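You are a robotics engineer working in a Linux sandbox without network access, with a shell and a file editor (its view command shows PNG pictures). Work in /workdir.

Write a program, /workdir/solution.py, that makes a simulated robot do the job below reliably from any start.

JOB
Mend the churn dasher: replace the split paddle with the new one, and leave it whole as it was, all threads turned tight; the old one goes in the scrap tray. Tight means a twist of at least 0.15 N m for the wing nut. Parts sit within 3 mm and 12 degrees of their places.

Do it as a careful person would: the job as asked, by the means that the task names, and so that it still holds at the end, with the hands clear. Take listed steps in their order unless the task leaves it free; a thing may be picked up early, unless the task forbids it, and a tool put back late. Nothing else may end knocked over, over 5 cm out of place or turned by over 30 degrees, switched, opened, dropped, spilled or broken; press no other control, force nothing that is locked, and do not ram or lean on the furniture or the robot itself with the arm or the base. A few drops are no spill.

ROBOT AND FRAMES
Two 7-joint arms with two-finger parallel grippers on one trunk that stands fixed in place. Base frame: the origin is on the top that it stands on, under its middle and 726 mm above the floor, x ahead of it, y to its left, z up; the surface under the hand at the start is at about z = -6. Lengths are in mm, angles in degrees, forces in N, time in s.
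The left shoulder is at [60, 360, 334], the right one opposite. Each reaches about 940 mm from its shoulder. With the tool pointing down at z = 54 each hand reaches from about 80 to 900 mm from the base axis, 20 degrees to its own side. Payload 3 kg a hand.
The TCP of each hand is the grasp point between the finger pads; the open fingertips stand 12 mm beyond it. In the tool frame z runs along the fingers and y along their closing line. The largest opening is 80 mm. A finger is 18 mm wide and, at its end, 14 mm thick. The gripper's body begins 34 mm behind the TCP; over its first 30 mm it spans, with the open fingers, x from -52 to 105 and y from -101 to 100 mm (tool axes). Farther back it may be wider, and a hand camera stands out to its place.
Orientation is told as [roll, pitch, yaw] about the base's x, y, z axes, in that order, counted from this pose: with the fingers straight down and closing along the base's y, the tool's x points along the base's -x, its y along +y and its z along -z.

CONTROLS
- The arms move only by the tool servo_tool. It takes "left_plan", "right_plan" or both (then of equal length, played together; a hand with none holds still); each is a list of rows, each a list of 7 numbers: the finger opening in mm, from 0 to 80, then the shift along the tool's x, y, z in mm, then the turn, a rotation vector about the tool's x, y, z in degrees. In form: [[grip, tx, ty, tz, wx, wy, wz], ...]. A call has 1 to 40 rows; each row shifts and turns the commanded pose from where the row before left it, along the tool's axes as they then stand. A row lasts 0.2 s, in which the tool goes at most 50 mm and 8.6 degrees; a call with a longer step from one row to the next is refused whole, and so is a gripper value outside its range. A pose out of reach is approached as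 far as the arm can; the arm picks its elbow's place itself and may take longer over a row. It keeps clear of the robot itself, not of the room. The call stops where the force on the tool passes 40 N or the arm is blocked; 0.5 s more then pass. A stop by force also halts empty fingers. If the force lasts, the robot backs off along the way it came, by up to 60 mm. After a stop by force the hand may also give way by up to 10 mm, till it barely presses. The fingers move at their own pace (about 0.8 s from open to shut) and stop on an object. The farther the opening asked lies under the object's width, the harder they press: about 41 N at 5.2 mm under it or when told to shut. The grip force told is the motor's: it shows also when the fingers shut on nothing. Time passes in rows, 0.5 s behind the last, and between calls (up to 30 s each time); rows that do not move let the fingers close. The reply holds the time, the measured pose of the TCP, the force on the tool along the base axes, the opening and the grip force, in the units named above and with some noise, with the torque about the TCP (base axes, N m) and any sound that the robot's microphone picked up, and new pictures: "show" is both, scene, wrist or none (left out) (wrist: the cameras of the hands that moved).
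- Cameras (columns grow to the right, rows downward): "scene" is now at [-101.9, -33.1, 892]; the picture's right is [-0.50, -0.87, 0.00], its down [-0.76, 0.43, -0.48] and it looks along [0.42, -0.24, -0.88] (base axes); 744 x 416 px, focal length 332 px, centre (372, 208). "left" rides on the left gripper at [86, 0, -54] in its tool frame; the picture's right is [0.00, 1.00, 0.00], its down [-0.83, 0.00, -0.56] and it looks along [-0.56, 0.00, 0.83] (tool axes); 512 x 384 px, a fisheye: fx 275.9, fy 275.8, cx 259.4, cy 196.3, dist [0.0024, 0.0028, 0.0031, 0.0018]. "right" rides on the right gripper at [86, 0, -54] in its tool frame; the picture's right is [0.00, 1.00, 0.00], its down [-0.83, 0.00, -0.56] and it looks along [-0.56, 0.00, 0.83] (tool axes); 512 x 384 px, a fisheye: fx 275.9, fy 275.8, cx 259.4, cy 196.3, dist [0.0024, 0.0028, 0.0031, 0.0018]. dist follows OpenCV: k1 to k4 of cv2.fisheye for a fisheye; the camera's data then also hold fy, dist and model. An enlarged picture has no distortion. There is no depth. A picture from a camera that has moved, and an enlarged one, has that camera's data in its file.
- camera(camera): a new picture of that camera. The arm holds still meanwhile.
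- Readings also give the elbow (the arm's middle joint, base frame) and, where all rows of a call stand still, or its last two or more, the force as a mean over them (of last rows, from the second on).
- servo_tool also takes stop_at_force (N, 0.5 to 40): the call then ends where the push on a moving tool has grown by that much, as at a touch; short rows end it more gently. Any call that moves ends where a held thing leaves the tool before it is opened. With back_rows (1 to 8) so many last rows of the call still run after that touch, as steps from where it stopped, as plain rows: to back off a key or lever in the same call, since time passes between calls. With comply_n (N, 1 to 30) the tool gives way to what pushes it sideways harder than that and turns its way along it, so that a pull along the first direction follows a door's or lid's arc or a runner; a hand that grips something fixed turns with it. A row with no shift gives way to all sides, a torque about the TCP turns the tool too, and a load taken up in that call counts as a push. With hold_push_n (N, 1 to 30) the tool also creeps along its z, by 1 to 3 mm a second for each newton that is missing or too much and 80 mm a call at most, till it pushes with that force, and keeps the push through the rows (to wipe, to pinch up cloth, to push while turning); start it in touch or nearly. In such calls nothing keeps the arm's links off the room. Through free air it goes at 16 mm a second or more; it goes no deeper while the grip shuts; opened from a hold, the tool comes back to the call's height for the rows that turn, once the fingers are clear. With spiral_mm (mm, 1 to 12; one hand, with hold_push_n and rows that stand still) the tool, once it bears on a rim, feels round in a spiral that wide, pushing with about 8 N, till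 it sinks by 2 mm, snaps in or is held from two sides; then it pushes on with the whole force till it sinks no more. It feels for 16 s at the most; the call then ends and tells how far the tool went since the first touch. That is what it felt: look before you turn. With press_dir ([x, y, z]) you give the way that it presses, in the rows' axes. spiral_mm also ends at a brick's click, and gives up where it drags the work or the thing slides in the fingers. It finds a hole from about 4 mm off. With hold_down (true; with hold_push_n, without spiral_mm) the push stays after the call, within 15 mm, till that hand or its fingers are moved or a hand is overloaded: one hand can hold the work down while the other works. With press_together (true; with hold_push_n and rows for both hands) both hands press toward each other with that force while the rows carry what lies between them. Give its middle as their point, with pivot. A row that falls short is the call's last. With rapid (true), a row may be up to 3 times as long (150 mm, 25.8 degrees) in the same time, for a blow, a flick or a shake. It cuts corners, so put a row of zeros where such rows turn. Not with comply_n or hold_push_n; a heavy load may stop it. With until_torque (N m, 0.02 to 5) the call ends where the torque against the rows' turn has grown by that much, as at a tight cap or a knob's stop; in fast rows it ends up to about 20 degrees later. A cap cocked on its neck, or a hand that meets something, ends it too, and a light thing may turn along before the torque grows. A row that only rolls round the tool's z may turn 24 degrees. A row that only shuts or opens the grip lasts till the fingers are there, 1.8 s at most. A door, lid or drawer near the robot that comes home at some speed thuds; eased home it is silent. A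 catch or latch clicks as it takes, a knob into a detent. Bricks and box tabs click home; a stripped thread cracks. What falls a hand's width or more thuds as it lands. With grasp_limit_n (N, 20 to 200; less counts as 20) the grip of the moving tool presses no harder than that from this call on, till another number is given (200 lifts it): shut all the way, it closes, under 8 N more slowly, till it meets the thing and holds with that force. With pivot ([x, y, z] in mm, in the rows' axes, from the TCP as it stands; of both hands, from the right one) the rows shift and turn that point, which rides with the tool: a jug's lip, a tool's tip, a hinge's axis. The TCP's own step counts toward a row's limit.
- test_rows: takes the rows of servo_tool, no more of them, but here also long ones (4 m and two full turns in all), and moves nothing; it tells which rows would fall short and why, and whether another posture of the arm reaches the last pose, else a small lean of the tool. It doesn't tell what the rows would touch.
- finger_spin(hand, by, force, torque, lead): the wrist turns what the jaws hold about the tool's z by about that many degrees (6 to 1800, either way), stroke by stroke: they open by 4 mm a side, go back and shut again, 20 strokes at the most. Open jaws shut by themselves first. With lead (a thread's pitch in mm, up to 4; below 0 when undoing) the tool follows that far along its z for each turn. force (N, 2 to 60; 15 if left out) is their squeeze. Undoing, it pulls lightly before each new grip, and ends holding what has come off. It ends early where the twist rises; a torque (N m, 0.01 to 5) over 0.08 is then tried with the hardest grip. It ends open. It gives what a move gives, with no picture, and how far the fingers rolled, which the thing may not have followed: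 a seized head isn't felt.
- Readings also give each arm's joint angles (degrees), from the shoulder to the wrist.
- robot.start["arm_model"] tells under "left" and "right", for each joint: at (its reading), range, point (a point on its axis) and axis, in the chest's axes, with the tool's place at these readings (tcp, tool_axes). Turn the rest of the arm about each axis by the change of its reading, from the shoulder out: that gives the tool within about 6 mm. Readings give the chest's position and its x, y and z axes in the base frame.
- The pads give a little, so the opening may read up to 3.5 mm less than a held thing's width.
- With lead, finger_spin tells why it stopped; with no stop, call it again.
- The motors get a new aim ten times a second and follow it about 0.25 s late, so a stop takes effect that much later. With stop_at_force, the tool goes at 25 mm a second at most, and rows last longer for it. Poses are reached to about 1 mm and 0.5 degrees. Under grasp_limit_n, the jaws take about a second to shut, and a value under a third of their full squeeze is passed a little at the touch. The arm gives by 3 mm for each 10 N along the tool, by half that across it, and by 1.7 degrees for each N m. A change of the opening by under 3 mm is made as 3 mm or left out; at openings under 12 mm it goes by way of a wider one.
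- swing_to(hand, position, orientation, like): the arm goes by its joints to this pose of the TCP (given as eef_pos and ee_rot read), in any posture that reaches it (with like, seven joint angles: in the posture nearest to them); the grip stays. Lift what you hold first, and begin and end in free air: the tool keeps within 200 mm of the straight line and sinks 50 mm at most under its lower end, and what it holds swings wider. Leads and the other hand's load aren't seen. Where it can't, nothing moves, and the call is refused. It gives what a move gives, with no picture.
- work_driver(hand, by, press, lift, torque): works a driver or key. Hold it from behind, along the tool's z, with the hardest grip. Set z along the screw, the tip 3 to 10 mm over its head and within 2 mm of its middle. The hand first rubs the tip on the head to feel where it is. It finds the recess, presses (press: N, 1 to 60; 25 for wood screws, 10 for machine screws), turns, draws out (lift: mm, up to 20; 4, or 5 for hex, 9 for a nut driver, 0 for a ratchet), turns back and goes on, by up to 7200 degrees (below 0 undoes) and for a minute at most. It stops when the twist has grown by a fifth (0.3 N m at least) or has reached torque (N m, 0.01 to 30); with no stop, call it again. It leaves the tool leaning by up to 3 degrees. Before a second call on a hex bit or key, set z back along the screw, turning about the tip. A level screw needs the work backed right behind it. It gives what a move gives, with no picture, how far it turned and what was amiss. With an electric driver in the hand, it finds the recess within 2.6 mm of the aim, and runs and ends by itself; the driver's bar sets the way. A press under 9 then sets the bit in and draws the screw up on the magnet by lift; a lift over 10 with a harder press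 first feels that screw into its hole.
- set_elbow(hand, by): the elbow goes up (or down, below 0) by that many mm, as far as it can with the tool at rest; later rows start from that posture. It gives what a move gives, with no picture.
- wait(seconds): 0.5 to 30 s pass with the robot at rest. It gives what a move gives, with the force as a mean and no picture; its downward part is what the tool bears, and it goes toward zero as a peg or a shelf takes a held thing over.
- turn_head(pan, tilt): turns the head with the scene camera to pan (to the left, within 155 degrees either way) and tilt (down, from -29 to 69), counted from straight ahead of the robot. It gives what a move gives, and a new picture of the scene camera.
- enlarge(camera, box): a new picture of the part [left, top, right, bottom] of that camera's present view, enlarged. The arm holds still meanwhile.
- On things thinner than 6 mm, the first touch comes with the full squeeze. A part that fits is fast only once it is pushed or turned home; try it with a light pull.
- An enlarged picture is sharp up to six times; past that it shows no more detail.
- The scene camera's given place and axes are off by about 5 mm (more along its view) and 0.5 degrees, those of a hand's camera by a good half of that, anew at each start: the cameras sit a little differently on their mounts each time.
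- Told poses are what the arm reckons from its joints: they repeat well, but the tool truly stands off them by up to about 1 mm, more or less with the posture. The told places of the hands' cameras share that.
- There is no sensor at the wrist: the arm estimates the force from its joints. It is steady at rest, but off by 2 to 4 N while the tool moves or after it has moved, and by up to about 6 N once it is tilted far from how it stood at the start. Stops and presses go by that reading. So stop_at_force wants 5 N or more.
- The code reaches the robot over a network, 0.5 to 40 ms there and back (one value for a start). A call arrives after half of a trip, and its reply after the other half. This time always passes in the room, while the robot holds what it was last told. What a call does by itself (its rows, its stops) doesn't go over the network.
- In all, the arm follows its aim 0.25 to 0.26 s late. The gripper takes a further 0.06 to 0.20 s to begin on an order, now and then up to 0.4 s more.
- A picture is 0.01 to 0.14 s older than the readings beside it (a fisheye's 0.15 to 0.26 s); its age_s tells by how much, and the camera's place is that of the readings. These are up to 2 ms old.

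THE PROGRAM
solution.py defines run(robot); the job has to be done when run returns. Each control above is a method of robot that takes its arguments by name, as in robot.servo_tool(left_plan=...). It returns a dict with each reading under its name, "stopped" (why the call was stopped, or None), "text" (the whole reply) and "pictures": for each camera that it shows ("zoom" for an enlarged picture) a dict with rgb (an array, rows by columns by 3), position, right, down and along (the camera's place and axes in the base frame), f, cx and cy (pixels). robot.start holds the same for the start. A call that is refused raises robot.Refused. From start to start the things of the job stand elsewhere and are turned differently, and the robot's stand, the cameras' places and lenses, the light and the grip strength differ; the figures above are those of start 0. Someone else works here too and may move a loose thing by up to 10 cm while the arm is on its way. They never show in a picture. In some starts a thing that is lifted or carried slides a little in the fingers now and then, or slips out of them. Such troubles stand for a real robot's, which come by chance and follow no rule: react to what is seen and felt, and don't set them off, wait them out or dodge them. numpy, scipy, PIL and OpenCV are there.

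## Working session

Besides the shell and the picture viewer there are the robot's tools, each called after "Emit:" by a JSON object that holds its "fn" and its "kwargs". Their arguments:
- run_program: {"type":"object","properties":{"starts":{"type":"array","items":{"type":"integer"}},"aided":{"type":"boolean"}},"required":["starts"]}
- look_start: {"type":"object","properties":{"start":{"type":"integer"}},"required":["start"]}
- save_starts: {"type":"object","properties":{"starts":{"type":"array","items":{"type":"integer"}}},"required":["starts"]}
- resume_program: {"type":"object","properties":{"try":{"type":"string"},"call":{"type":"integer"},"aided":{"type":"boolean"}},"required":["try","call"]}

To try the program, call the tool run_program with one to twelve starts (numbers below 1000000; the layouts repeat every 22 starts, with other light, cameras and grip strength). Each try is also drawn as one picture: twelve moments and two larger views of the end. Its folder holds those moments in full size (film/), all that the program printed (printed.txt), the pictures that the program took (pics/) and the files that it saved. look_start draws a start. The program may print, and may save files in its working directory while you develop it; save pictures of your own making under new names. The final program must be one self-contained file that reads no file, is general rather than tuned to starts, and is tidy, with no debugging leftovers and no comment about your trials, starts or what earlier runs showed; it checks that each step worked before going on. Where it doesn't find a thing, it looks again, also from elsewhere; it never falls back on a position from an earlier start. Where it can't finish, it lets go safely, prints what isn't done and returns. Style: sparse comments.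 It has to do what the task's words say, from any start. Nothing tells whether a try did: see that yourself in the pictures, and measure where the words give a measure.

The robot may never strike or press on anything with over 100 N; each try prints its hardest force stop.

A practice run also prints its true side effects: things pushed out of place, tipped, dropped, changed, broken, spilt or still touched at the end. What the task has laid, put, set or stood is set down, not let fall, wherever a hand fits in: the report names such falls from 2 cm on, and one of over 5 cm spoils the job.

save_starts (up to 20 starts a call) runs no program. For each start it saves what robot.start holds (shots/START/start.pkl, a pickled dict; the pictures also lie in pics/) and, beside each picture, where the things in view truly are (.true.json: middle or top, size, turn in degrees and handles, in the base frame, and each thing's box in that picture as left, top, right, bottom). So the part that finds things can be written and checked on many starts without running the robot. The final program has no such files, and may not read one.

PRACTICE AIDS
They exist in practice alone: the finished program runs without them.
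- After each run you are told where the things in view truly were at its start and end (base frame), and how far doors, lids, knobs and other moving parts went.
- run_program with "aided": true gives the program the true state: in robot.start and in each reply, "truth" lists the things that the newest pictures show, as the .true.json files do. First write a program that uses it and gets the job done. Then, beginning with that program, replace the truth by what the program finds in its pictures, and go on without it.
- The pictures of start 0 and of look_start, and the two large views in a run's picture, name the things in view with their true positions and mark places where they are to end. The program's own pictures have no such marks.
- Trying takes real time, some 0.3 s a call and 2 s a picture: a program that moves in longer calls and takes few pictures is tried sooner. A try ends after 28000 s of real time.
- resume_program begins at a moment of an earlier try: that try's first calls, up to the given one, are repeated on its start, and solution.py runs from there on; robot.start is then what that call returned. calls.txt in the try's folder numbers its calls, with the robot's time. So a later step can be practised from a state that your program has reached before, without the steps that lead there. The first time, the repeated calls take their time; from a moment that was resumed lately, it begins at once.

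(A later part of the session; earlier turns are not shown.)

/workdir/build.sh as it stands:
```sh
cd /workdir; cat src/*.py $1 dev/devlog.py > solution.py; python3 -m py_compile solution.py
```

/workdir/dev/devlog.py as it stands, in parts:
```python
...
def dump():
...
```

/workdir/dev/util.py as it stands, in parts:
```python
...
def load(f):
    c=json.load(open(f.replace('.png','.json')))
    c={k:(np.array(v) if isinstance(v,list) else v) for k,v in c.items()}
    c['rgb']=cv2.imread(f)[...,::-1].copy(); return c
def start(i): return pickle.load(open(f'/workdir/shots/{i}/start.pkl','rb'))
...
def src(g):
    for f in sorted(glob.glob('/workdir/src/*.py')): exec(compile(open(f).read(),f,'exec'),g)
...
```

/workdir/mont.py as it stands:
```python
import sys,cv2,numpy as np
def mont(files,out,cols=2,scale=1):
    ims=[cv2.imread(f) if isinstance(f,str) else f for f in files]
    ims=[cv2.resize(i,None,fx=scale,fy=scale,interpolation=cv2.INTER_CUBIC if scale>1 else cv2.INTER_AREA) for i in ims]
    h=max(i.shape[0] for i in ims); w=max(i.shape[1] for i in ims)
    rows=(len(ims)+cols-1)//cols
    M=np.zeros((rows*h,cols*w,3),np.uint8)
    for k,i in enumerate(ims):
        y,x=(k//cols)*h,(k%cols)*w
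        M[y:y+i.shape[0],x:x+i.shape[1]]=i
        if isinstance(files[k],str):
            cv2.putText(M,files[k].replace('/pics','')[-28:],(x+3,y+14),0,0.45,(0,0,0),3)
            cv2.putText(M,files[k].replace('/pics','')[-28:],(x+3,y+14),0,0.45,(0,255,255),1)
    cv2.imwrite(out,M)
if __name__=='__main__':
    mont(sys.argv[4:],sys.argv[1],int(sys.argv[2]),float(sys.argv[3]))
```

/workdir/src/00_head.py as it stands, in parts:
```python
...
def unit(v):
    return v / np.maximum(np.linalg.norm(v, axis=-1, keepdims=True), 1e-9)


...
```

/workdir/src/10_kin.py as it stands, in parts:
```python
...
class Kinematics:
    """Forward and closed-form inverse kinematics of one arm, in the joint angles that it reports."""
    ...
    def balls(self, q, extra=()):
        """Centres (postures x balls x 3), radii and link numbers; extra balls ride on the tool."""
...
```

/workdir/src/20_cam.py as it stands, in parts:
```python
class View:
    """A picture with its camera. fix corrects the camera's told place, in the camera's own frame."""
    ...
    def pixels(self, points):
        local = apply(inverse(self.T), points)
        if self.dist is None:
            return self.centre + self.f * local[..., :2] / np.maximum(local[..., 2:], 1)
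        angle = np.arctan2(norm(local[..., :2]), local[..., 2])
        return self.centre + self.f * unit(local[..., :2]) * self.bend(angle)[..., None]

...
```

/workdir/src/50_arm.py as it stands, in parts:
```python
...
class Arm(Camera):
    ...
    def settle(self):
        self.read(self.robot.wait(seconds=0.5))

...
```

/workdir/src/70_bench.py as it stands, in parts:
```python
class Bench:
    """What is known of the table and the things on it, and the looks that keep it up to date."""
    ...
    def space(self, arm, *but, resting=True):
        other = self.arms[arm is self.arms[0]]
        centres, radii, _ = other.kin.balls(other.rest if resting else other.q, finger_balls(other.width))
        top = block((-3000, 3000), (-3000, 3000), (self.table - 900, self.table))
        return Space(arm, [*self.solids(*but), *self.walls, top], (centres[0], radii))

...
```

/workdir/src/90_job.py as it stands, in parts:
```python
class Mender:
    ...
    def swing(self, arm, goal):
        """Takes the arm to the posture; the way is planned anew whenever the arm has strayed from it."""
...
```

```bash
cd /workdir; cat src/70_bench.py src/80_plan.py
```

```text
class Bench:
    """What is known of the table and the things on it, and the looks that keep it up to date."""

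    def __init__(self, robot):
        self.robot, self.head = robot, Camera(robot, "scene")
        self.arms = [Arm(robot, "left"), Arm(robot, "right")]
        self.stand, self.tray = Thing("dasher", stand_shape()), Thing("scrap tray", tray_shape())
        self.old = paddle("split paddle", Overview.dark, frame(80 * Z))
        self.new = paddle("new paddle", Overview.wood, frame(80 * Z))
        self.nut = wing_nut(frame(173.5 * Z))
        self.upper = paddle("upper paddle", Overview.wood, frame(129.6 * Z, turn(Z, 90)))
        self.upper.sweeps = [DRAG]
        above = [ring("spacer", Overview.white, 6.1, 14, frame(115.7 * Z)), self.upper,
                 ring("brass collar", Overview.brass, 3.3, 8, frame(165.5 * Z)), self.nut]
        self.stack, self.whole = [self.old, *above], [self.new, *above]
        self.things = [self.stand, self.tray, self.old, *self.whole]
        self.table, self.leaflets, self.walls, self.spots = 0.0, [], [], np.zeros((0, 3))

    def solids(self, *but):
        boards = [solid for T in self.leaflets for solid in placed(T, LEAFLET)]
        return boards + [solid for thing in self.things if thing not in but for solid in thing.solids()]

    def space(self, arm, *but, resting=True):
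        other = self.arms[arm is self.arms[0]]
        centres, radii, _ = other.kin.balls(other.rest if resting else other.q, finger_balls(other.width))
        top = block((-3000, 3000), (-3000, 3000), (self.table - 900, self.table))
        return Space(arm, [*self.solids(*but), *self.walls, top], (centres[0], radii))

    def overview(self, view, *but, near=(150, 0)):
        balls = [arm.kin.balls(arm.q) for arm in self.arms]
        solids = ROBOT_SOLIDS + self.solids(*but)
        for arm in self.arms:
            solids += arm.blockers()
        return Overview(view, self.table, solids, (np.vstack([b[0][0] for b in balls]), np.r_[balls[0][1], balls[1][1]]),
                        near)

    def face(self, pan):
        self.head.lens = View(self.robot.turn_head(pan=float(pan), tilt=69)["pictures"]["scene"])
        return self.head.lens

    def tip(self):
        return apply(self.stand.pose, TIP * Z)

    def on_shaft(self, pose):
        return norm(pose[:2, 3] - self.stand.pose[:2, 3]) < 6

    def over_tray(self, point):
        return self.tray.pose is not None and (abs(apply(inverse(self.tray.pose), point)[:2]) < (76, 51)).all()

    def scrapped(self):
        return self.old.pose is not None and self.over_tray(self.old.centre())

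    def way_in(self, part, pose, grip):
        """Tool poses from free air down to the grip. At the shaft it starts to one side, to see the tip."""
        T = pose @ grip
        if not self.on_shaft(pose):
            return [shifted(T, rise * Z) for rise in (70, 30, 0)]
        rise = self.tip()[2] + 16 - pose[2, 3]
        aside = (20 * T[:3, 1] - 20 * np.cross(Z, T[:3, 1]) + 6 * Z) * (part is not self.nut)
        return [shifted(T, rise * Z + aside)] + [shifted(T, share * rise * Z) for share in (1, 0.5, 0)]

    def dasher(self):
        shape = Shape().join(self.stand.shape)
        for part in self.stack:
            shape.join(part.shape, part.seat if part.pose is None else inverse(self.stand.pose) @ part.pose)
        return shape

    def put_dasher(self, T):
        for part in self.stack:
            part.pose = T @ (part.seat if part.pose is None else inverse(self.stand.pose) @ part.pose)
        self.stand.pose, self.table = T, T[2, 3]

    def survey(self):
        """Finds the dasher, the tray, the obstacles and the bare table with the head camera."""
        views, trays, boards = {}, [], []
        for pan in (90, -90, 0, 150, -150):
            views[pan] = self.face(pan)
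            seen = self.overview(views[pan])
            trays.append(seen.tray())
            boards.append(seen.leaflet())
            if 0 in views and min(max(score for _, score in found) for found in (trays, boards)) > 0.65:
                break
        T, score = max(trays, key=lambda found: found[1])
        self.tray.pose = T if score > 0.45 else None
        for T, score in sorted(boards, key=lambda found: -found[1]):
            if score > 0.5 and all(norm(T[:3, 3] - other[:3, 3]) > 350 for other in self.leaflets):
                self.leaflets.append(T)
        log("survey", *[s for _, s in trays + boards])
        votes = [self.overview(view).wall_votes() for view in views.values()]
        self.walls = wall_solids(*map(np.concatenate, zip(*votes)))
        if not any(self.spot_dasher(self.overview(self.face(pan))) for pan in PANS):
            raise Trouble("the dasher is nowhere to be seen")
        any(self.spot(self.new, self.head, self.face(pan), self.stand.pose[:3, 3]) for pan in PANS)
        self.find_spots(self.overview(views[0]))
        if self.new.pose is not None:
            self.keep_clear(self.new.centre(), 150, 1.5)
        self.choose_rests()

    def spot_dasher(self, seen):
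        """Looks closely at each patch of light wood until one is the dasher's upper paddle."""
        for pixel in seen.specks(seen.wood(), 100)[:8]:
            T = frame(seen.view.on_level(pixel, self.table + 158) - 158 * Z)
            close = self.head.zoom(apply(T, [0 * Z, TIP * Z]), 85)
            for _ in range(2):
                starts = [T @ frame(R=turn(Z, yaw)) for yaw in range(0, 180, 30)]
                T, score = best_fit(close, self.dasher(), starts, freedom([25 * X, 25 * Y], [18 * Z]), ROBOT_SOLIDS)
            log("dasher", T[:3, 3], score)
            if score > 0.5:
                marks = [lattice(side * np.arange(95, 135, 5), (-9, 0, 9), 35) for side in (1, -1)]
                colours = seen.view.sample(seen.view.pixels(apply(T, marks)))
                crank_side = np.argmax((colours[..., 0] - colours[..., 1]).max(1))
                self.put_dasher(T @ frame(R=turn(Z, 180 * crank_side)))
                return True
        return False

    def spot(self, thing, camera, view, near):
        """Searches a whole picture for a loose thing, and takes its pose from a closer look."""
        if thing is self.tray:
            T, score = self.overview(view, thing, near=near[:2]).tray()
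            log("spot tray", score, T is not None and T[:3, 3])
            thing.pose = T if score > 0.6 else None
            return score > 0.6
        seen, thing.pose, best = self.overview(view, self.tray, thing, near=near[:2]), None, thing.good_fit
        blockers = ROBOT_SOLIDS + self.solids() + [solid for arm in self.arms for solid in arm.blockers()]
        for pixel in seen.specks(thing.tint(seen), thing.size)[:5]:
            point = view.on_level(pixel, self.table + 0.5 * thing.height) * (1, 1, 0) + self.table * Z
            point[2] += 4 * self.over_tray(point)
            close = camera.zoom([point + thing.middle], thing.size / 2 + 30)
            starts = [thing.resting(point, turn(Z, yaw) @ R) for R in (np.eye(3), *thing.fallen)
                      for yaw in range(0, 360 if thing is self.nut else 180, 30)]
            reach = 5 + thing.size / 5
            T, score = best_fit(close, thing.shape, starts, freedom([reach * X, reach * Y], [18 * Z]), blockers)
            score *= min(1, 1.3 * len(thing.shape.seen(close, T, blockers)[0]) / (len(thing.shape.seen(close, T)[0]) + 1))
            log("spot", thing.name, camera.name, T[:3, 3], T[2, :3], score)
            if score > best:
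                thing.pose, best = T, score
            if best > 0.6:
                break
        return thing.pose is not None

    def find_spots(self, seen):
        """Lists bare places to put parts down, priced by how far they lie outside what surely is table."""
        corners = [(0, 0)] + [apply(T, half * (x, y, 0))[:2] for T, half, _ in self.solids()
                              if T[2, 3] < 30 and norm(T[:3, 3] - self.stand.pose[:3, 3]) < 750
                              for x in (1, -1) for y in (1, -1)]
        hull = cv2.convexHull(np.float32(corners))
        grid = np.dstack(np.meshgrid(np.arange(-300, 800, 3.0), np.arange(-800, 800, 3.0), self.table))
        pixels = seen.view.pixels(grid)
        bare = seen.view.sample(pixels, np.float32(seen.bare())) * seen.view.inside(pixels)
        clean = ndimage.uniform_filter(bare, 27) > 0.985
        spots = [(x, y, -cv2.pointPolygonTest(hull, (x, y), True)) for x, y, _ in grid[::9, ::9][clean[::9, ::9]]]
        self.spots = np.reshape([(x, y, max(out, 0) / 40) for x, y, out in spots if out < 110], (-1, 3))

    def parking(self, part, R=np.eye(3)):
        """Poses in which the part could stand on the table, each with its price."""
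        points = self.spots * (1, 1, 0) + (self.table + 15) * Z
        loose = distance(points, self.solids(part, self.stand, *self.stack))
        fixed = distance(points, [*ROBOT_SOLIDS, *self.stand.solids(), *self.walls])
        drawbacks = [self.spots[:, 2], (100 - loose) / 35, (90 - fixed) / 30, (120 - points[:, 0]) / 30]
        prices = norm(points - self.stand.pose[:3, 3]) / 250 + np.maximum(drawbacks, 0).sum(0)
        return [(prices[i], part.resting(points[i] - 15 * Z, self.stand.pose[:3, :3] @ turn(Z, yaw) @ R))
                for i in np.argsort(prices) if min(loose[i], fixed[i]) > part.size / 2 + 25 for yaw in range(0, 360, 45)]

    def keep_clear(self, point, radius, price=3):
        self.spots[norm(self.spots[:, :2] - point[:2]) < radius, 2] += price

    def shun(self, arm):
        """Steers later plans away from the posture and the place at which the arm has had a setback."""
        arm.shunned.append(arm.goal)
        self.keep_clear(arm.kin.frames(arm.goal)[-1][0, :3, 3], 50)

    def in_tray(self, part):
        """Poses in which the part could stand or lie in the tray, each with its price."""
        return [(abs(x) / 20 + abs(skew) / 35, self.tray.pose @ part.resting(np.array([x, 0, 4]), turn(Z, end + skew) @ R))
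                for R in (np.eye(3), turn(X, 90), turn(X, -90)) for x in (0, 18, -18)
                for end in (0, 180) for skew in (0, 35, -35)]

    def choose_rests(self, shrug=0):
        """Has each arm rest with its shoulder turned out of the way of the dasher, and by shrug further."""
        for arm in self.arms:
            toward = (self.stand.pose[:3, 3] - arm.kin.shoulder)[:2]
            facing = arm.kin.sign[0] * heading(toward)
            postures = np.array([REST, (facing, -35, 0, 60, 0, 110, 0), (facing, -15, 0, 50, 0, 110, 0)], float)
            postures[:, 0] += shrug * (norm(toward) < 250)
            centres, radii, links = arm.kin.balls(postures)
            gaps = (norm(centres[..., :2] - self.stand.pose[:2, 3]) - radii)[:, links <= 1].min(1)
            worth = np.minimum(gaps, 135) - np.arange(3) - 999 * (self.space(arm).room(postures, 6) < 10)
            arm.rest = postures[worth.argmax()]

    def locate(self, arm):
        """Takes the dasher's place and heading from a hand camera that sees all of it."""
        T = self.stand.pose
        for reach in (20, 6):
            view = arm.zoom(apply(T, [70 * Z, TIP * Z]), 65)
            T, score = fit(view, self.dasher(), T, reach * freedom([X, Y, Z], [Z / 2]), arm.blockers())
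            log("locate", score, T[:3, 3], heading(T[:3, 0]))
        if score > 0.5:
            self.put_dasher(T)
        return score > 0.5

    def sight_shaft(self, arm):
        """Trims the dasher's place to where this arm, as it stands, sees the tip. Returns the picture."""
        view = arm.zoom([self.tip()], 32)
        ray = unit(view.eye - self.tip())
        slides = [X, Y, Z] if ray[2] < 0.9 else [X, Y]
        T, score = fit(view, self.dasher(), self.stand.pose, 3 * freedom(slides, [Z]), arm.blockers())
        log("shaft", score, T[:3, 3], heading(T[:3, 0]), len(slides))
        T = frame((T if score > 0.3 else self.stand.pose)[:3, 3], self.stand.pose[:3, :3])
        across = unit(np.cross(ray, view.T[:3, :2].T))
        closer, score = fit(view, tip_shape(), T, freedom(1.5 * across), arm.blockers() + self.solids(self.stand))
        log("tip", score, closer[:3, 3] - T[:3, 3])
        self.put_dasher(closer if score > GOOD_FIT else T)
        return view

    def sight(self, arm, thing, reach):
        """Corrects a thing's pose from a close look by this arm's camera; false if it is not there."""
        view = arm.zoom(apply(thing.pose, thing.shape.points), reach + 6)
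        turns = [] if thing.round and abs(thing.pose[2, 2]) > 0.9 else [min(reach, 12) * Z]
        for tilts in ([], [12 * X, 12 * Y]):
            ways = freedom([reach * X, reach * Y, min(reach, 5) * Z], turns + tilts)
            T, score = fit(view, thing.shape, thing.pose, ways, arm.blockers() + self.solids(thing))
            if score > 0.6 or thing.pose[2, 2] > 0.9 or thing.round:
                break
        log("sight", thing.name, score, T[:3, 3] - thing.pose[:3, 3], wrap(heading(T[:3, 0]) - heading(thing.pose[:3, 0])))
        thing.lose(thing.pose)
        if score > thing.good_fit:
            thing.pose = T
        return thing.pose is not None

    def inspect(self, arm):
        """Measures how the part lies in the fingers."""
        axes, part, expected = arm.T[:3, :3].T, arm.load, arm.T @ arm.held
        view = arm.zoom(apply(expected, part.shape.points), 14)
        ways = freedom(axes * [[8], [1.5], [8]], [15 * axes[1]] + [35 * expected[:3, 2]] * (part is self.nut))
        near, far = (fit(view, part.shape, expected, share * ways, placed(arm.T, hand_solids(arm.width)))
                     for share in (0.25, 1))
        T, score = far if far[1] > near[1] + 0.12 else near
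        log("near/far", near[1], far[1])
        log("held", part.name, score, (inverse(expected) @ T)[:3, 3], rotvec((inverse(expected) @ T)[:3, :3]))
        if score >= GOOD_FIT:
            arm.held = inverse(arm.T) @ T
        return score >= GOOD_FIT

    def sight_nut(self, arm):
        """Measures how the wing nut stands on the thread; false if it is not there."""
        view = self.sight_shaft(arm)
        starts = [self.stand.pose @ shifted(self.nut.seat, 3 * Z) @ spin for spin in self.nut.turns[:6]]
        T, score = best_fit(view, self.nut.shape, starts, freedom([0.3 * X, 0.3 * Y, 5 * Z], [18 * Z]), arm.blockers())
        log("nut", score, T[:3, 3] - self.stand.pose[:3, 3], heading(T[:3, 0]))
        self.nut.lose(T)
        if score >= GOOD_FIT:
            self.nut.pose = T
        return score >= GOOD_FIT

    def rise(self, part):
        """How far a part on the shaft stands above its seat."""
        return (part.pose - self.stand.pose @ part.seat)[2, 3]

    def realign(self, shift):
        """Passes a correction of the dasher's place on to the other things that the head camera found."""
        for thing in (self.tray, self.new):
            if thing.pose is not None:
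                thing.pose = shifted(thing.pose, shift)
        self.leaflets = [shifted(T, shift) for T in self.leaflets]
        self.spots += shift * (1, 1, 0)


Plan = namedtuple("Plan", "cost arm grasp source pick part target place", defaults=[None] * 7)


class Planner:
    """Chooses the arm, the grasp and the postures for taking a part from where it is to a target."""

    def __init__(self, bench, part):
        self.bench, self.part, self.known = bench, part, {}
        self.spaces = {arm: bench.space(arm, part) for arm in bench.arms}

    def cheapest(self, arm, poses, opening, q):
        key = arm, poses[0].tobytes(), len(poses)
            self.known[key] = self.spaces[arm].postures(poses, opening)
        postures, costs = self.known[key]
        costs = costs + np.abs(postures - q) @ SWEEP / 500
        costs = costs + sum(2.0 * (np.abs(postures - bad).max(1) < 25) for bad in arm.shunned[-5:])
        return (costs.min(), postures[costs.argmin()]) if len(costs) else (np.inf, None)

    def reach(self, arm, pose, grasp, q, taking=False):
        poses = self.bench.way_in(self.part, pose, grasp.take if taking else grasp.T)
        if self.bench.on_shaft(pose):
            if not grasp.neat or taking and grasp.take is not grasp.T:
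                return np.inf, None
            poses += [moved(poses[-1], pose[:3, 3], np.r_[0, 0, 0, yaw * Z]) for yaw in self.part.sweeps]
        return self.cheapest(arm, poses, grasp.opening, q)

    def picks(self, rough=False):
        for arm in self.bench.arms:
            if arm.load is self.part:
                return [Plan(0, arm, arm.grasp._replace(T=inverse(arm.held)), None, arm.q, self.part)]
        plans = []
        choices = list(product(self.part.pinches(), [np.eye(4)]) if rough else product(self.part.grasps, self.part.flips))
        for arm, other in zip(self.bench.arms, self.bench.arms[::-1]):
            change = 1.5 * (np.abs(other.q - other.rest).max() > 25)
            for grasp, flip in choices:
                cost, q = self.reach(arm, self.part.pose @ flip, grasp, arm.q, True)
                if q is not None:
                    plans.append(Plan(cost + grasp.cost + change, arm, grasp, self.part.pose @ flip, q, self.part))
        return sorted(plans, key=lambda plan: plan.cost)

    def direct(self, picks, targets, useful=lambda target: True):
        """The cheapest way to one of the priced targets with a single grasp, or None."""
        options = []
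        for pick in picks:
            closing = pick.arm.kin.frames(pick.pick)[-1][0, :3, 1]
            options += [(pick.cost + price + 0.4 * norm(target[:3, :3] @ pick.grasp.T[:3, 1] - closing), pick, target)
                        for price, target in targets]
        best, patience = Plan(np.inf), 40
        for bound, pick, target in sorted(options, key=lambda option: option[0])[:4000]:
            patience -= best.cost < bound + 5
            if bound + 1 > best.cost or not patience:
                break
            cost, q = self.reach(pick.arm, target, pick.grasp, pick.pick) if useful(target) else (np.inf, None)
            if bound + cost < best.cost:
                cost += 2 * (not Route(self.spaces[pick.arm], pick.pick, q, finger_balls(30)).plain())
                best = min(best, pick._replace(cost=bound + cost, target=target, place=q), key=lambda plan: plan.cost)
        return best if best.arm else None

    def relay(self, picks, R, takers):
        """A way to a place on the table, with the axes R, at which one of the takers can go on."""
        def useful(pose):
            return any(self.reach(arm, pose @ flip, grasp, arm.q, True)[0] + min(grasp.cost, 2) < 6
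                       for arm, grasp in takers for flip in self.part.flips)

        return self.direct(picks, self.bench.parking(self.part, R), useful) if takers else None

    def toward(self, targets):
        """A way to a target; else to a place for a change of grasp, to its feet, or at least to more room."""
        part, picks = self.part, self.picks()
        plan = self.direct(picks, targets)
        takers = list(product(self.bench.arms, part.grasps))
        if plan is None or plan.cost > max(14, picks[0].cost + 7):
            for limit in (8,) if plan else (8, 99):
                finishers = [(arm, grasp) for arm, grasp in takers
                             if any(self.reach(arm, target, grasp, arm.q)[0] < limit for _, target in targets[:60])]
                relay = self.relay(picks, np.eye(3), finishers)
                if relay and (plan is None or relay.cost + 4 < plan.cost):
                    return relay
            if not finishers:
                return plan
        if plan is None and picks and picks[0].grasp.T[2, 2] > -0.6:
            plan = self.direct(picks, self.bench.parking(part, aim(0, 45) @ picks[0].grasp.T[:3, :3].T))
        if plan is None and part.pose is not None:
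            plan = self.relay(self.picks(rough=True)[:6], part.pose[:3, :3], takers)
        return plan

    def make_room(self):
        """A way to take the nearest loose part from beside this one."""
        bench, part = self.bench, self.part
        loose = [other for other in bench.whole if other not in (part, *bench.stack) and other.pose is not None]
        gaps = {other: norm(other.centre() - part.centre()) for other in loose if part.pose is not None}
        for other in sorted(gaps, key=gaps.get):
            bench.keep_clear(part.centre(), 200)
            plan = gaps[other] < 200 and Planner(bench, other).toward(bench.parking(other))
            if plan:
                return plan
        raise Setback(f"no hand can bring the {part.name} to its place")

    def at_nut(self):
        """The arm, its posture and the middle of the half turn in which it works the nut."""
        grasp, plans = self.part.grasps[0], []
        for arm, spin in product(self.bench.arms, self.part.turns):
            cost, q = self.reach(arm, self.part.pose @ spin, grasp, arm.q)
            plans.append(Plan(cost, arm, grasp, self.part.pose @ spin, q))
        return min(plans, key=lambda plan: plan.cost)

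    def vantage(self, point, span, yaws, leans):
        """An arm and a posture in which its camera looks at the point from span mm away."""
        plans = []
        for arm, yaw, lean in product([arm for arm in self.bench.arms if arm.load] or self.bench.arms, yaws, leans):
            R = aim(yaw, lean)
            cost, q = self.cheapest(arm, [frame(point - R @ apply(arm.mount, span * Z), R)], 80, arm.q)
            plans.append(Plan(cost, arm, pick=q))
        return min(plans, key=lambda plan: plan.cost, default=Plan(np.inf))
```

```bash
cd /workdir; cat src/90_job.py; cat src/40_things.py
```

```text
class Mender:
    """Works through the job, choosing each step from the state of the bench."""

    def __init__(self, robot):
        self.bench = Bench(robot)
        self.arm, self.fumbles, self.shrugs = self.bench.arms[0], 0, cycle([0])
        self.tight = self.checked = False

    def left_to_do(self):
        bench = self.bench
        jobs = ["put the split paddle in the scrap tray"] * (not bench.scrapped())
        jobs += [f"fit the {part.name}" for part in bench.whole if part not in bench.stack]
        return jobs + ["tighten the wing nut"] * (not self.tight) + ["check the dasher"] * (not self.checked)

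    def work(self):
        self.prepare()
        setbacks = 0
        while self.left_to_do():
            try:
                self.step()
            except Setback as setback:
                print(f"Trying again: {setback}.")
                log("SETBACK", setback)
                if setback.dropped:
                    self.look_on_shaft(setback.dropped)
                self.bench.shun(self.arm)
                self.fumbles, setbacks = self.fumbles + 1, setbacks + 1
                if self.fumbles % 3 == 0:
                    self.bench.choose_rests(next(self.shrugs))
                if setbacks > 25:
                    raise Trouble(setback) from None

    def prepare(self):
        bench = self.bench
        for arm in bench.arms:
            for q in ((arm.q + arm.rest) / 2, arm.rest):
                arm.swing(q, bench.space(arm, resting=False))
        bench.survey()
        rough = bench.stand.pose[:3, 3]
        for yaws in (range(0, 360, 30), [0], [90], [180], [270]):
            if self.look_at(rough + 140 * Z, 260, yaws) and bench.locate(self.arm):
                break
        else:
            raise Trouble("the hand cameras do not find the dasher")
        bench.realign(bench.stand.pose[:3, 3] - rough)
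        costs = {}
        for shrug in range(-30, 31, 5):
            bench.choose_rests(shrug)
            costs[shrug] = Planner(bench, bench.nut).at_nut().cost + abs(shrug) / 30
        self.shrugs = cycle(sorted(costs, key=costs.get)[:3])
        bench.choose_rests(next(self.shrugs))

    def step(self):
        bench, held = self.bench, self.arm.load
        lost = [thing for thing in bench.things if thing.pose is None and thing is not held]
        stripped = bench.stack == bench.whole[:len(bench.stack)]
        if lost:
            self.find(lost[0])
        elif held is bench.old or not (held or bench.scrapped() or bench.stack[1:] and not stripped):
            self.scrap()
        elif not stripped or held and (held is not bench.whole[len(bench.stack)] or self.fumbles > 1):
            self.set_aside(held or bench.stack[-1])
        elif bench.stack != bench.whole:
            self.put_on(bench.whole[len(bench.stack)])
        elif not self.tight:
            self.work_nut(-1, self.do_up)
        else:
            self.check()

    def swing(self, arm, goal):
        """Takes the arm to the posture; the way is planned anew whenever the arm has strayed from it."""
        space = self.bench.space(arm, resting=False)
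        extra = finger_balls(arm.width) + (load_balls(arm.load, arm.held) if arm.load else [])
        for _ in range(6):
            stops = Route(space, arm.q, goal, extra).postures()
            for q in stops:
                arm.swing(q, space)
                log("swing", arm.name, q, np.abs(arm.q - q).max(), arm.stray(q), arm.q)
                if q is stops[-1]:
                    return
                if arm.stray(q) > 20:
                    break
        raise Setback(f"the {arm.name} arm does not keep to its way")

    def rest(self, *but):
        for arm in self.bench.arms:
            if arm not in but and np.abs(arm.q - arm.rest).max() > 12:
                self.swing(arm, arm.rest)

    def travel(self, arm, goal):
        self.rest(arm)
        self.arm, arm.goal = arm, goal
        if not arm.calibrated and not arm.load:
            arm.calibrate()
        self.swing(arm, goal)

    def look_at(self, point, span, yaws, leans=(-15, 0)):
        plan = Planner(self.bench, None).vantage(point, span, yaws, leans)
        if plan.pick is not None:
            self.travel(plan.arm, plan.pick)
        return plan.pick is not None

    @contextmanager
    def reaching(self, opening):
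        """However the work below ends, the hand rises to its present height, opened unless it holds a part."""
        arm, height = self.arm, self.arm.T[2, 3]
        try:
            yield
        finally:
            if not arm.load and arm.opening != opening:
                arm.grip(opening)
            top = shifted(arm.T, max(height - arm.T[2, 3], 0) * Z)
            if all(arm.feel(top, force=12) for _ in range(3)):
                raise Trouble(f"the {arm.name} hand is caught")

    def look_on_shaft(self, part):
        """A part that was let go or lost over the shaft counts as fitted if it is seen on its seat."""
        bench = self.bench
        if norm(self.arm.T[:2, 3] - bench.tip()[:2]) < 60:
            part.pose = None if part is bench.nut else bench.stand.pose @ part.seat
            if bench.sight_nut(self.arm) if part is bench.nut else bench.sight(self.arm, part, 3):
                bench.stack.append(part)

    def leads(self, thing):
        """Places to search for a lost thing, the likeliest first."""
        bench, last = self.bench, thing.last * (1, 1, 0)
        if bench.spot(thing, self.arm, self.arm.view(), last):
            yield thing.centre()
        yield last
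        for pan in PANS:
            self.rest()
            if bench.spot(thing, bench.head, bench.face(pan), last):
                yield thing.centre()
        for reach, yaw in product((120, 350), range(0, 360, 60)):
            yield last + turn(Z, yaw) @ X * reach

    def find(self, thing):
        """A thing counts as found once two looks from different places agree."""
        for point in self.leads(thing):
            for span in (230, 180):
                thing.pose = None
                with suppress(Setback):
                    if self.look_at(point, span + thing.size, range(0, 360, 30), (0, 20)):
                        self.bench.spot(thing, self.arm, self.arm.view(), point)
                if thing.pose is None:
                    break
                if norm((thing.centre() - point)[:2]) < 20:
                    return
                point = thing.centre()
        raise Trouble(f"the {thing.name} is nowhere to be seen")

    def fetch(self, part, targets):
        """Gets the part into a hand and carries it to over one of the targets, by way of the table if need be."""
        for _ in range(8):
            if self.arm.load is not part and part.pose is None:
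                self.find(part)
            planner = Planner(self.bench, part)
            plan = planner.toward(targets) or planner.make_room()
            log("plan", plan.part.name, plan.cost, plan.arm.name, plan.grasp.T[:3, 3], plan.grasp.T[2, 2], plan.target[:3, 3])
            if self.arm.load is not part:
                self.pick(plan)
            self.travel(plan.arm, plan.place)
            if any(plan.target is target for _, target in targets):
                return plan
            self.put_down(plan)
        raise Trouble(f"no hand gets a good hold of the {part.name}")

    def way_in(self, part, pose, grip, opening):
        """The tool's way to the part's pose as it has just been measured, once it proves to be free."""
        way = self.bench.way_in(part, pose, grip)[1:]
        self.bench.space(self.arm, part).confirm(way, opening)
        return way

    def pick(self, plan):
        bench, arm, grasp, part = self.bench, plan.arm, plan.grasp, plan.part
        part.pose = plan.source
        self.travel(arm, plan.pick)
        arm.grip(grasp.opening)
        with self.reaching(grasp.opening):
            for reach in (12, 4):
                if part in bench.stack:
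                    bench.sight_shaft(arm)
                elif not bench.sight(arm, part, reach):
                    raise Setback(f"the {part.name} is not where it was")
                way = self.way_in(part, part.pose, grasp.take, grasp.opening)
                arm.move(way[0])
            arm.feel(shifted(way[-1], 6 * Z))
            arm.feel(shifted(way[-1], -2.5 * Z * (part.pose[2, 2] < 0.5)), 1.5, 6)
            self.close(way[-1], grasp, part)
            arm.hold(part, grasp)
            self.fumbles = 0
            if part in bench.stack:
                bench.stack.remove(part)

    def close(self, T, grasp, part):
        arm = self.arm
        if norm(arm.T[:3, 3] - T[:3, 3] + Z) < 3.5:
            arm.grip(0)
        log('gripped', arm.width, arm.T[:3, 3] - T[:3, 3])
        if not (grasp.width - 3.5 if grasp.neat else 3) < arm.width < grasp.width + 2.5:
            raise Setback(f"the fingers missed the {part.name}")

    def unspun(self, target):
        """The target, turned about the upright to how the held part points now."""
        spin = rotvec((self.arm.T @ self.arm.held)[:3, :3] @ target[:3, :3].T)[2]
        return frame(target[:3, 3], turn(Z, spin) @ target[:3, :3])

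    def lower(self, T, leeway):
        """Lowers the held part until it bears on something; true if that is within leeway of the tool pose T."""
        arm = self.arm
        for _ in range(3):
            if arm.T[2, 3] > T[2, 3] + leeway + 5 and arm.feel(shifted(T, (leeway + 2) * Z)):
                log("bumped", arm.T[:3, 3] - T[:3, 3], arm.force)
                continue
            touched = arm.feel(shifted(T, -(leeway + 4) * Z), 1.2, 6)
            log("lowered", touched, arm.T[:3, 3] - T[:3, 3], arm.force)
            if arm.T[2, 3] < T[2, 3] + 1.5:
                return touched
        return arm.T[2, 3] < T[2, 3] + leeway

    def put_down(self, plan):
        bench, arm, part = self.bench, self.arm, self.arm.load
        leeway = 4 if bench.inspect(arm) else 12
        T = self.way_in(part, self.unspun(plan.target), inverse(arm.held), plan.grasp.opening)[-1]
        with self.reaching(plan.grasp.opening):
            arm.move(shifted(T, 55 * Z))
            if not self.lower(T, leeway + 3 * self.fumbles):
                if part is bench.old:
                    bench.tray.lose(bench.tray.pose)
                raise Setback(f"the {part.name} found no footing")
            arm.load, part.pose = None, arm.T @ arm.held
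        if abs(part.pose[2, :3]).max() < 0.98:
            part.lose(part.pose)
        else:
            bench.sight(arm, part, 4)

    def set_aside(self, part):
        if part is self.bench.nut and part in self.bench.stack:
            self.work_nut(1, self.undo)
        self.put_down(self.fetch(part, self.bench.parking(part)))

    def scrap(self):
        bench, tray = self.bench, self.bench.tray
        plan, expected = self.fetch(bench.old, bench.in_tray(bench.old)), tray.pose
        if not bench.sight(self.arm, tray, 25):
            raise Setback("the scrap tray is not where it was")
        self.put_down(plan._replace(target=tray.pose @ inverse(expected) @ plan.target))

    def put_on(self, part):
        bench = self.bench
        plan = self.fetch(part, [(0, bench.stand.pose @ part.seat @ spin) for spin in part.turns])
        arm, seat = self.arm, inverse(bench.stand.pose) @ plan.target
        if part is bench.nut:
            arm.roll(90)
        with self.reaching(plan.grasp.opening):
            bench.sight_shaft(arm)
            if not bench.inspect(arm):
                raise Setback(f"the {part.name} has shifted in the fingers")
            target = bench.stand.pose @ seat if len(part.turns) == 2 else self.unspun(bench.stand.pose @ seat)
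            T = self.way_in(part, target, inverse(arm.held), plan.grasp.opening)[-1]
            over = TIP - seat[2, 3]
            arm.move(shifted(T, (over + 10) * Z))
            for height in (5, 3, 2):
                arm.move(shifted(T, (over + height) * Z))
                log("hover", arm.T[:3, 3] - T[:3, 3] - over * Z)
            arm.feel(shifted(T, (over - 7) * Z), 1.0, 6)
            depth = over - (arm.T[2, 3] - T[2, 3])
            log("entered", depth, arm.T[:3, 3] - T[:3, 3], arm.force)
            if depth < 1.5:
                raise Setback(f"the {part.name} missed the shaft")
            if part is bench.nut:
                self.start_thread()
            elif not self.lower(T, 3):
                raise Setback(f"the {part.name} did not go down to its seat")
            arm.load = None
            if part is bench.upper:
                arm.wind(bench.tip(), DRAG)
        self.look_on_shaft(part)
        if part not in bench.stack:
            raise Setback(f"the {part.name} is not on its seat")

    def comes_off(self):
        """Pulls lightly at the nut in the fingers; if the thread holds it, the pull is taken back."""
        arm, start = self.arm, self.arm.T
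        arm.rows([(0, 0, -1.75, 0, 0, 0)] * 2)
        log("pull", arm.T[2, 3] - start[2, 3], arm.force)
        if arm.T[2, 3] - start[2, 3] > 0.8 and not arm.feel(shifted(start, 9 * Z), 1.0, 6):
            return True
        arm.rows([(0, 0, 3, 0, 0, 0)])
        return False

    def start_thread(self):
        arm, nut = self.arm, self.bench.nut
        arm.load = None
        arm.wind(self.bench.tip(), -180, until_torque=0.6)
        log("wound", arm.force, arm.moment)
        if self.comes_off():
            arm.load = nut
            raise Setback("the wing nut did not catch the thread")

    def work_nut(self, way, stroke):
        """Turns the nut by half turns, up the thread (way 1) or down (-1), until a stroke reports success."""
        bench, nut = self.bench, self.bench.nut
        _, arm, grasp, source, posture, *_ = Planner(bench, nut).at_nut()
        if posture is None:
            raise Trouble("no hand can turn the wing nut")
        self.travel(arm, posture)
        if not bench.sight_nut(arm):
            bench.stack.remove(nut)
            raise Setback("the wing nut is not on the shaft")
        rise = np.clip(bench.rise(nut), 0, 7)
        angle = wrap(heading(nut.pose[:3, 0]) - heading(source[:3, 0]), 180)
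        with self.reaching(grasp.opening):
            for _ in range(24):
                T = frame(apply(bench.stand.pose @ nut.seat, rise * Z), turn(Z, angle) @ source[:3, :3]) @ grasp.T
                arm.grip(grasp.opening)
                arm.roll(angle - wrap(heading(arm.T[:3, 0]) - heading(source[:3, 0])))
                for _ in range(3):
                    if norm(arm.T[:3, 3] - T[:3, 3]) > 1:
                        arm.feel(T)
                log("at nut", rise, arm.T[:3, 3] - T[:3, 3])
                self.close(T, grasp, nut)
                if stroke(90 * way - angle, rise):
                    return
                rise, angle = np.clip(rise + PITCH * (90 * way - angle) / 360, 0, 7), -90 * way
            raise Setback("the wing nut turns without end")

    def undo(self, angle, rise):
        arm, nut = self.arm, self.bench.nut
        if arm.roll(angle, until_torque=2.5):
            raise Setback("the wing nut does not give")
        if rise > 3.5 and self.comes_off():
            arm.hold(nut, nut.grasps[0])
            self.bench.stack.remove(nut)
        return arm.load is nut

    def do_up(self, angle, rise):
        """A stroke that stops is proved by two short pushes: the twist is the torque that goes as the fingers open."""
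        arm, end = self.arm, heading(self.arm.T[:3, 0]) + angle
        while arm.roll(angle, 23.0 if rise > 2 else 10.0, until_torque=4 * TIGHT):
            angle = wrap(end - heading(arm.T[:3, 0]) + 90) - 80
            log("stop", arm.moment[2], angle)
            if angle > 2:
                break
            loaded = []
            for _ in range(2):
                arm.roll(-5)
                loaded.append(arm.moment[2])
            arm.grip(30)
            twist = np.mean(loaded) - arm.twist()
            log("twist", np.mean(loaded), twist)
            self.tight = twist > 2 * TIGHT
            if self.tight:
                break
            arm.grip(0)
        return self.tight

    def check(self):
        """A nut that has bound above its seat is taken off again."""
        bench, nut = self.bench, self.bench.nut
        for yaws in ((), range(0, 180, 30), range(180, 360, 30)):
            self.look_at(bench.tip(), 180, yaws)
            if bench.sight_nut(self.arm) and bench.rise(nut) < 2.5:
                log("final rise", bench.rise(nut))
                self.checked = True
                return
        self.tight, nut.pose = False, bench.stand.pose @ nut.seat
        self.set_aside(nut)
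        raise Setback("the wing nut did not go down to its seat")

    def withdraw(self):
        """Sets down whatever is still held, and takes the hands clear."""
        arm = self.arm
        for _ in range(3):
            with suppress(Setback, Trouble):
                if arm.load:
                    self.set_aside(arm.load)
        with suppress(Setback, Trouble):
            if arm.load:
                with self.reaching(arm.width + 20):
                    arm.feel(shifted(arm.T, (self.bench.table - arm.T[2, 3]) * Z))
                    arm.load = None
        with suppress(Setback, Trouble):
            self.rest()


def run(robot):
    mender = Mender(robot)
    try:
        mender.work()
    except (Trouble, Setback, robot.Refused) as trouble:
        log("TROUBLE", trouble)
        print(f"Stopped: {trouble}. Not done: {', '.join(mender.left_to_do())}.")
    else:
        print("The dasher is mended and the split paddle is in the scrap tray.")
    mender.withdraw()


class Thing:
    """Something on the table. pose is None while it is in a hand, or lost since it was at the point last."""

    def __init__(self, name, shape):
        self.name, self.shape, self.pose, self.last, self.round = name, shape, None, 350 * X, False
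        self.size, _, self.height = np.ptp(shape.points, axis=0)
        self.middle, self.good_fit = self.height / 2 * Z, 0.5 if self.size > 60 else GOOD_FIT

    def centre(self):
        return apply(self.pose, self.middle)

    def solids(self):
        return [] if self.pose is None else placed(self.pose, self.shape.solids)

    def lose(self, T):
        self.pose, self.last = None, T[:3, 3]


class Part(Thing):
    """seat is its pose on the dasher, where it may be turned by any of turns; fallen are the ways it can lie."""

    def __init__(self, name, shape, tint, seat, turns, grasps, fallen):
        super().__init__(name, shape)
        self.tint, self.seat, self.grasps, self.fallen = tint, seat, grasps, fallen
        self.turns = [frame(R=turn(Z, yaw)) for yaw in turns]
        self.flips, self.sweeps = [np.eye(4), frame(2 * self.middle, turn(Y, 180))], ()

    def resting(self, point, R):
        """Its pose with the axes R, its middle over the point and its lowest edge at the point's level."""
        return frame(point - (*(R @ self.middle)[:2], (self.shape.points @ R[2]).min()), R)

    def pinches(self):
        """Rough grasps from all sides of the part as it lies, good enough to shift it."""
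        points, found = apply(self.pose, self.shape.points), []
        axis = self.pose[:3, 0 if abs(self.pose[2, 0]) < 0.7 else 2]
        for yaw, lean, x in product(range(0, 360, 15), (0, 25, 48), (0, 33, -33) if self.size > 60 else [0]):
            centre = apply(self.pose, self.middle + x * X)
            centre[2] = max(points[:, 2].max() - 10, points[:, 2].min() + 15)
            T = frame(centre, aim(heading(axis) + yaw, lean))
            local = apply(inverse(T), points)
            across = local[abs(local[:, 0]) < 13, 1]
            if len(across) and np.ptp(across) < 60 and local[:, 2].min() > -32:
                T = inverse(self.pose) @ T @ frame((across.min() + across.max()) / 2 * Y)
                found.append(Grasp(T, T, np.ptp(across), np.ptp(across) + 14, abs(wrap(yaw, 90)) / 10, False))
        return found


# T is the tool's pose in the part's frame once it holds it, and take the pose in which it closes on it.
# Only a neat grasp serves at the shaft.
Grasp = namedtuple("Grasp", "T take width opening cost neat")


def grasps(yaws, lean, back, height, width, cost, neat=True):
    poses = [frame(turn(Z, yaw) @ (-back, 0, height), aim(yaw, lean)) for yaw in yaws]
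    return [Grasp(T, T, width, width + 24, cost, neat) for T in poses]


def paddle(name, tint, seat):
    ends = (0, 180)
    hub = grasps(ends, 0, 0, 29, 20, 0) + grasps(ends, 40, 0, 27, 20, 0) + grasps(ends, 0, 0, 39, 20, 2)
    wing = grasps(ends, 25, 27, 28, 8, 0.5) + grasps(ends, 45, 29, 28, 8, 0.5) + grasps(ends, 0, 30, 28, 8, 1.5)
    corner = [grasp for place in ((0, 40, 39), (25, 41, 37), (50, 42, 32), (68, 43, 29))
              for grasp in grasps(ends, *place, 8, 3)] + grasps(ends, 0, 38, 42, 8, 4.5)
    tipping = [grasp._replace(take=frame(3 * Z, turn(X, roll)) @ grasp.T, opening=52, cost=grasp.cost + 5)
               for grasp in hub[:2] + wing[:2] for roll in (20, -20)]
    shoulder = grasps((90, -90), 60, 18, 28, 20, 3, False)
    return Part(name, paddle_shape(), tint, seat, ends, hub + wing + corner + tipping + shoulder,
                [turn(X, 90), turn(Y, 90)])


def ring(name, tint, bore, height, seat):
    yaws = range(0, 360, 30)
    part = Part(name, ring_shape(11.95, bore, height), tint, seat, yaws,
                grasps(yaws, 45, 0, 15, 24, 0) + grasps(yaws, 0, 0, 14, 24, 1.5) + grasps([0], 65, 5, 10, 24, 3),
                [turn(Y, 90)])
    part.round = True
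    return part


def wing_nut(seat):
    skew = (25, -25, 155, 205)
    boss = grasps((0, 180), 0, 0, 14, 16, 0) + grasps(skew, 0, 0, 14, 16, 1.5)
    nut = Part("wing nut", nut_shape(), Overview.steel, seat, range(0, 360, 30),
               [grasp._replace(opening=50) for grasp in boss],
               [turn(X, 90) @ turn(Z, roll) for roll in (-20, 0, 20)] + [turn(X, 135)])
    nut.flips, nut.sweeps = [np.eye(4)], (30, 60, 92, 45, 0, -30, -60, -92)
    for R in nut.fallen:
        lying = nut.resting(0 * Z, R)
        T = inverse(lying) @ frame(apply(lying, 14 * Z) * (1, 1, 0) + 14.5 * Z, aim(heading(R[:, 2]), -20))
        nut.grasps.append(Grasp(T, T, 38, 56, 3, False))
    return nut
```

```bash
cd /workdir; cat > dev/e28.py <<'EOF'


def run(robot):
    import pickle
    b = Bench(robot)
    for arm in b.arms:
        for q in ((arm.q + arm.rest) / 2, arm.rest):
            arm.swing(q, b.space(arm, resting=False))
    out = []
    for arm, s in zip(b.arms, (1, -1)):
        v = View(robot.turn_head(pan=45. * s, tilt=40)["pictures"]["scene"])
        for q in ((0, 10, 0, 70, 0, 90, -45), (-50, 10, 0, 70, 0, 90, -45), (-50, 10, 0, 70, 0, 30, -135), (0, 10, 0, 70, 90, 90, -45), (0, 10, 0, 70, -90, 90, -45), (-50, 40, 0, 40, 0, 0, -45)):
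            q = np.array(q, float)
            try:
                arm.swing((q + arm.q) / 2, b.space(arm)); arm.swing(q, b.space(arm))
            except Setback as e:
                print(e); continue
            arm.settle()
            c, r, l = arm.kin.balls(arm.q)
            u = v.pixels(c[0]); m = (u.min(0) + u.max(0)) / 2; h = min(np.ptp(u, axis=0).max() / 2 + 45, 207)
            m = np.clip(m, h, np.array([744, 416]) - h)
            pic = robot.enlarge(camera="scene", box=[int(m[0]-h), int(m[1]-h), int(m[0]+h), int(m[1]+h)])["pictures"]["zoom"]
            out.append((arm.name, arm.q, arm.T, pic))
        arm.swing((arm.rest + arm.q) / 2, b.space(arm)); arm.swing(arm.rest, b.space(arm))
    pickle.dump(out, open("wrist.pkl", "wb"))
EOF
sh build.sh dev/e28.py
```

```text
(no output)
```

Emit:
{"fn": "run_program", "kwargs": {"starts": [12], "aided": true}}

```text
start 12: the program ran to its end; ended at 94 s after 59 calls; force stops 1, the hardest at 53 N; side effects: none; picture: runs/051_start12/film.png
truly, at the start (base frame, mm): paddle middle [336.0, 155.0, 17.0], turned 98.0 degrees; spacer middle [225.0, 198.0, 122.0], turned -96.0 degrees; paddle middle [225.0, 198.0, 147.0], turned -6.0 degrees; brass collar middle [225.0, 198.0, 169.0], turned -96.0 degrees; wing nut middle [225.0, 198.0, 183.0], turned -96.0 degrees; split paddle middle [225.0, 198.0, 97.0], turned -96.0 degrees; dash scrap top [172.0, -199.0, 3.0], turned -82.0 degrees; scrap tray middle [172.0, -199.0, 17.0], turned -82.0 degrees
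truly, at the end (base frame, mm): paddle middle [336.0, 155.0, 17.0], turned 98.0 degrees; spacer middle [225.0, 198.0, 122.0], turned -96.0 degrees; paddle middle [225.0, 198.0, 147.0], turned -6.0 degrees; brass collar middle [225.0, 198.0, 169.0], turned -96.0 degrees; wing nut middle [225.0, 198.0, 183.0], turned -96.0 degrees; split paddle middle [225.0, 198.0, 97.0], turned -96.0 degrees; dash scrap top [172.0, -199.0, 3.0], turned -82.0 degrees
the right arm was stopped on its way
```

```bash
cd /workdir/dev; cat > t47.py <<'EOF'
from util import *
src(globals())
ims={'left':[],'right':[]}
for name,q,T,pic in pickle.load(open(glob.glob('../runs/051*/wrist.pkl')[0],'rb')):
    kin=Kinematics(start(0),name)
    v=View(pic); im=np.uint8(v.rgb[...,::-1]).copy()
    c,r,l=kin.balls(q)
    for sel,col in ((l<2,(255,0,0)),((l>=2)&(l<4),(0,200,0)),(l==4,(0,0,255)),(l>4,(0,200,255))):
        mask=np.zeros(im.shape[:2],np.uint8)
        for cc,rr in zip(c[0][sel],r[sel]):
            d=unit(cc-v.eye); a=unit(np.cross(d,Z)); b=np.cross(d,a); t=np.linspace(0,6.3,40)[:,None]
            u=v.pixels(cc+rr*(a*np.cos(t)+b*np.sin(t))); cv2.fillPoly(mask,[np.int32(u)],255)
        cv2.drawContours(im,cv2.findContours(mask,cv2.RETR_LIST,cv2.CHAIN_APPROX_NONE)[0],-1,col,1)
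    print(name,q,im.shape)
    ims[name].append(cv2.resize(im,(600,600),interpolation=cv2.INTER_AREA))
for n,f in (('left','a'),('right','b')):
    L=ims[n]
    while len(L)%3: L.append(L[0]*0)
    cv2.imwrite(f'../v/{f}.png',np.vstack([np.hstack(L[i:i+3]) for i in range(0,len(L),3)]))
EOF
python3 t47.py
```

```text
left [  0.3   9.9  -0.3  70.2  -0.3  89.9 -44.8] (416, 744, 3)
left [-46.9   9.8  -3.5  70.2   0.7  89.9 -45.5] (416, 744, 3)
left [ -51.2   10.     1.4   70.    -0.7   30.1 -134.8] (416, 744, 3)
left [ -0.9   9.9   1.1  70.1  89.7  89.7 -44.9] (416, 744, 3)
left [  3.3  10.1  -4.   70.  -89.3  89.5 -45. ] (416, 744, 3)
left [-53.8  40.2   6.2  39.7 -12.7   0.3 -36.1] (416, 744, 3)
right [  0.   10.1  -0.1  69.6   0.   90.3 -44.9] (416, 744, 3)
right [-46.4   9.9  -4.1  70.1   0.7  89.9 -45.4] (416, 744, 3)
right [ -50.9   10.     1.1   70.    -0.1   29.9 -135.2] (416, 744, 3)
right [ -1.4   9.7   1.5  70.3  89.5  89.8 -45. ] (416, 744, 3)
right [  3.1  10.   -3.8  69.8 -89.   89.5 -45.1] (416, 744, 3)
```

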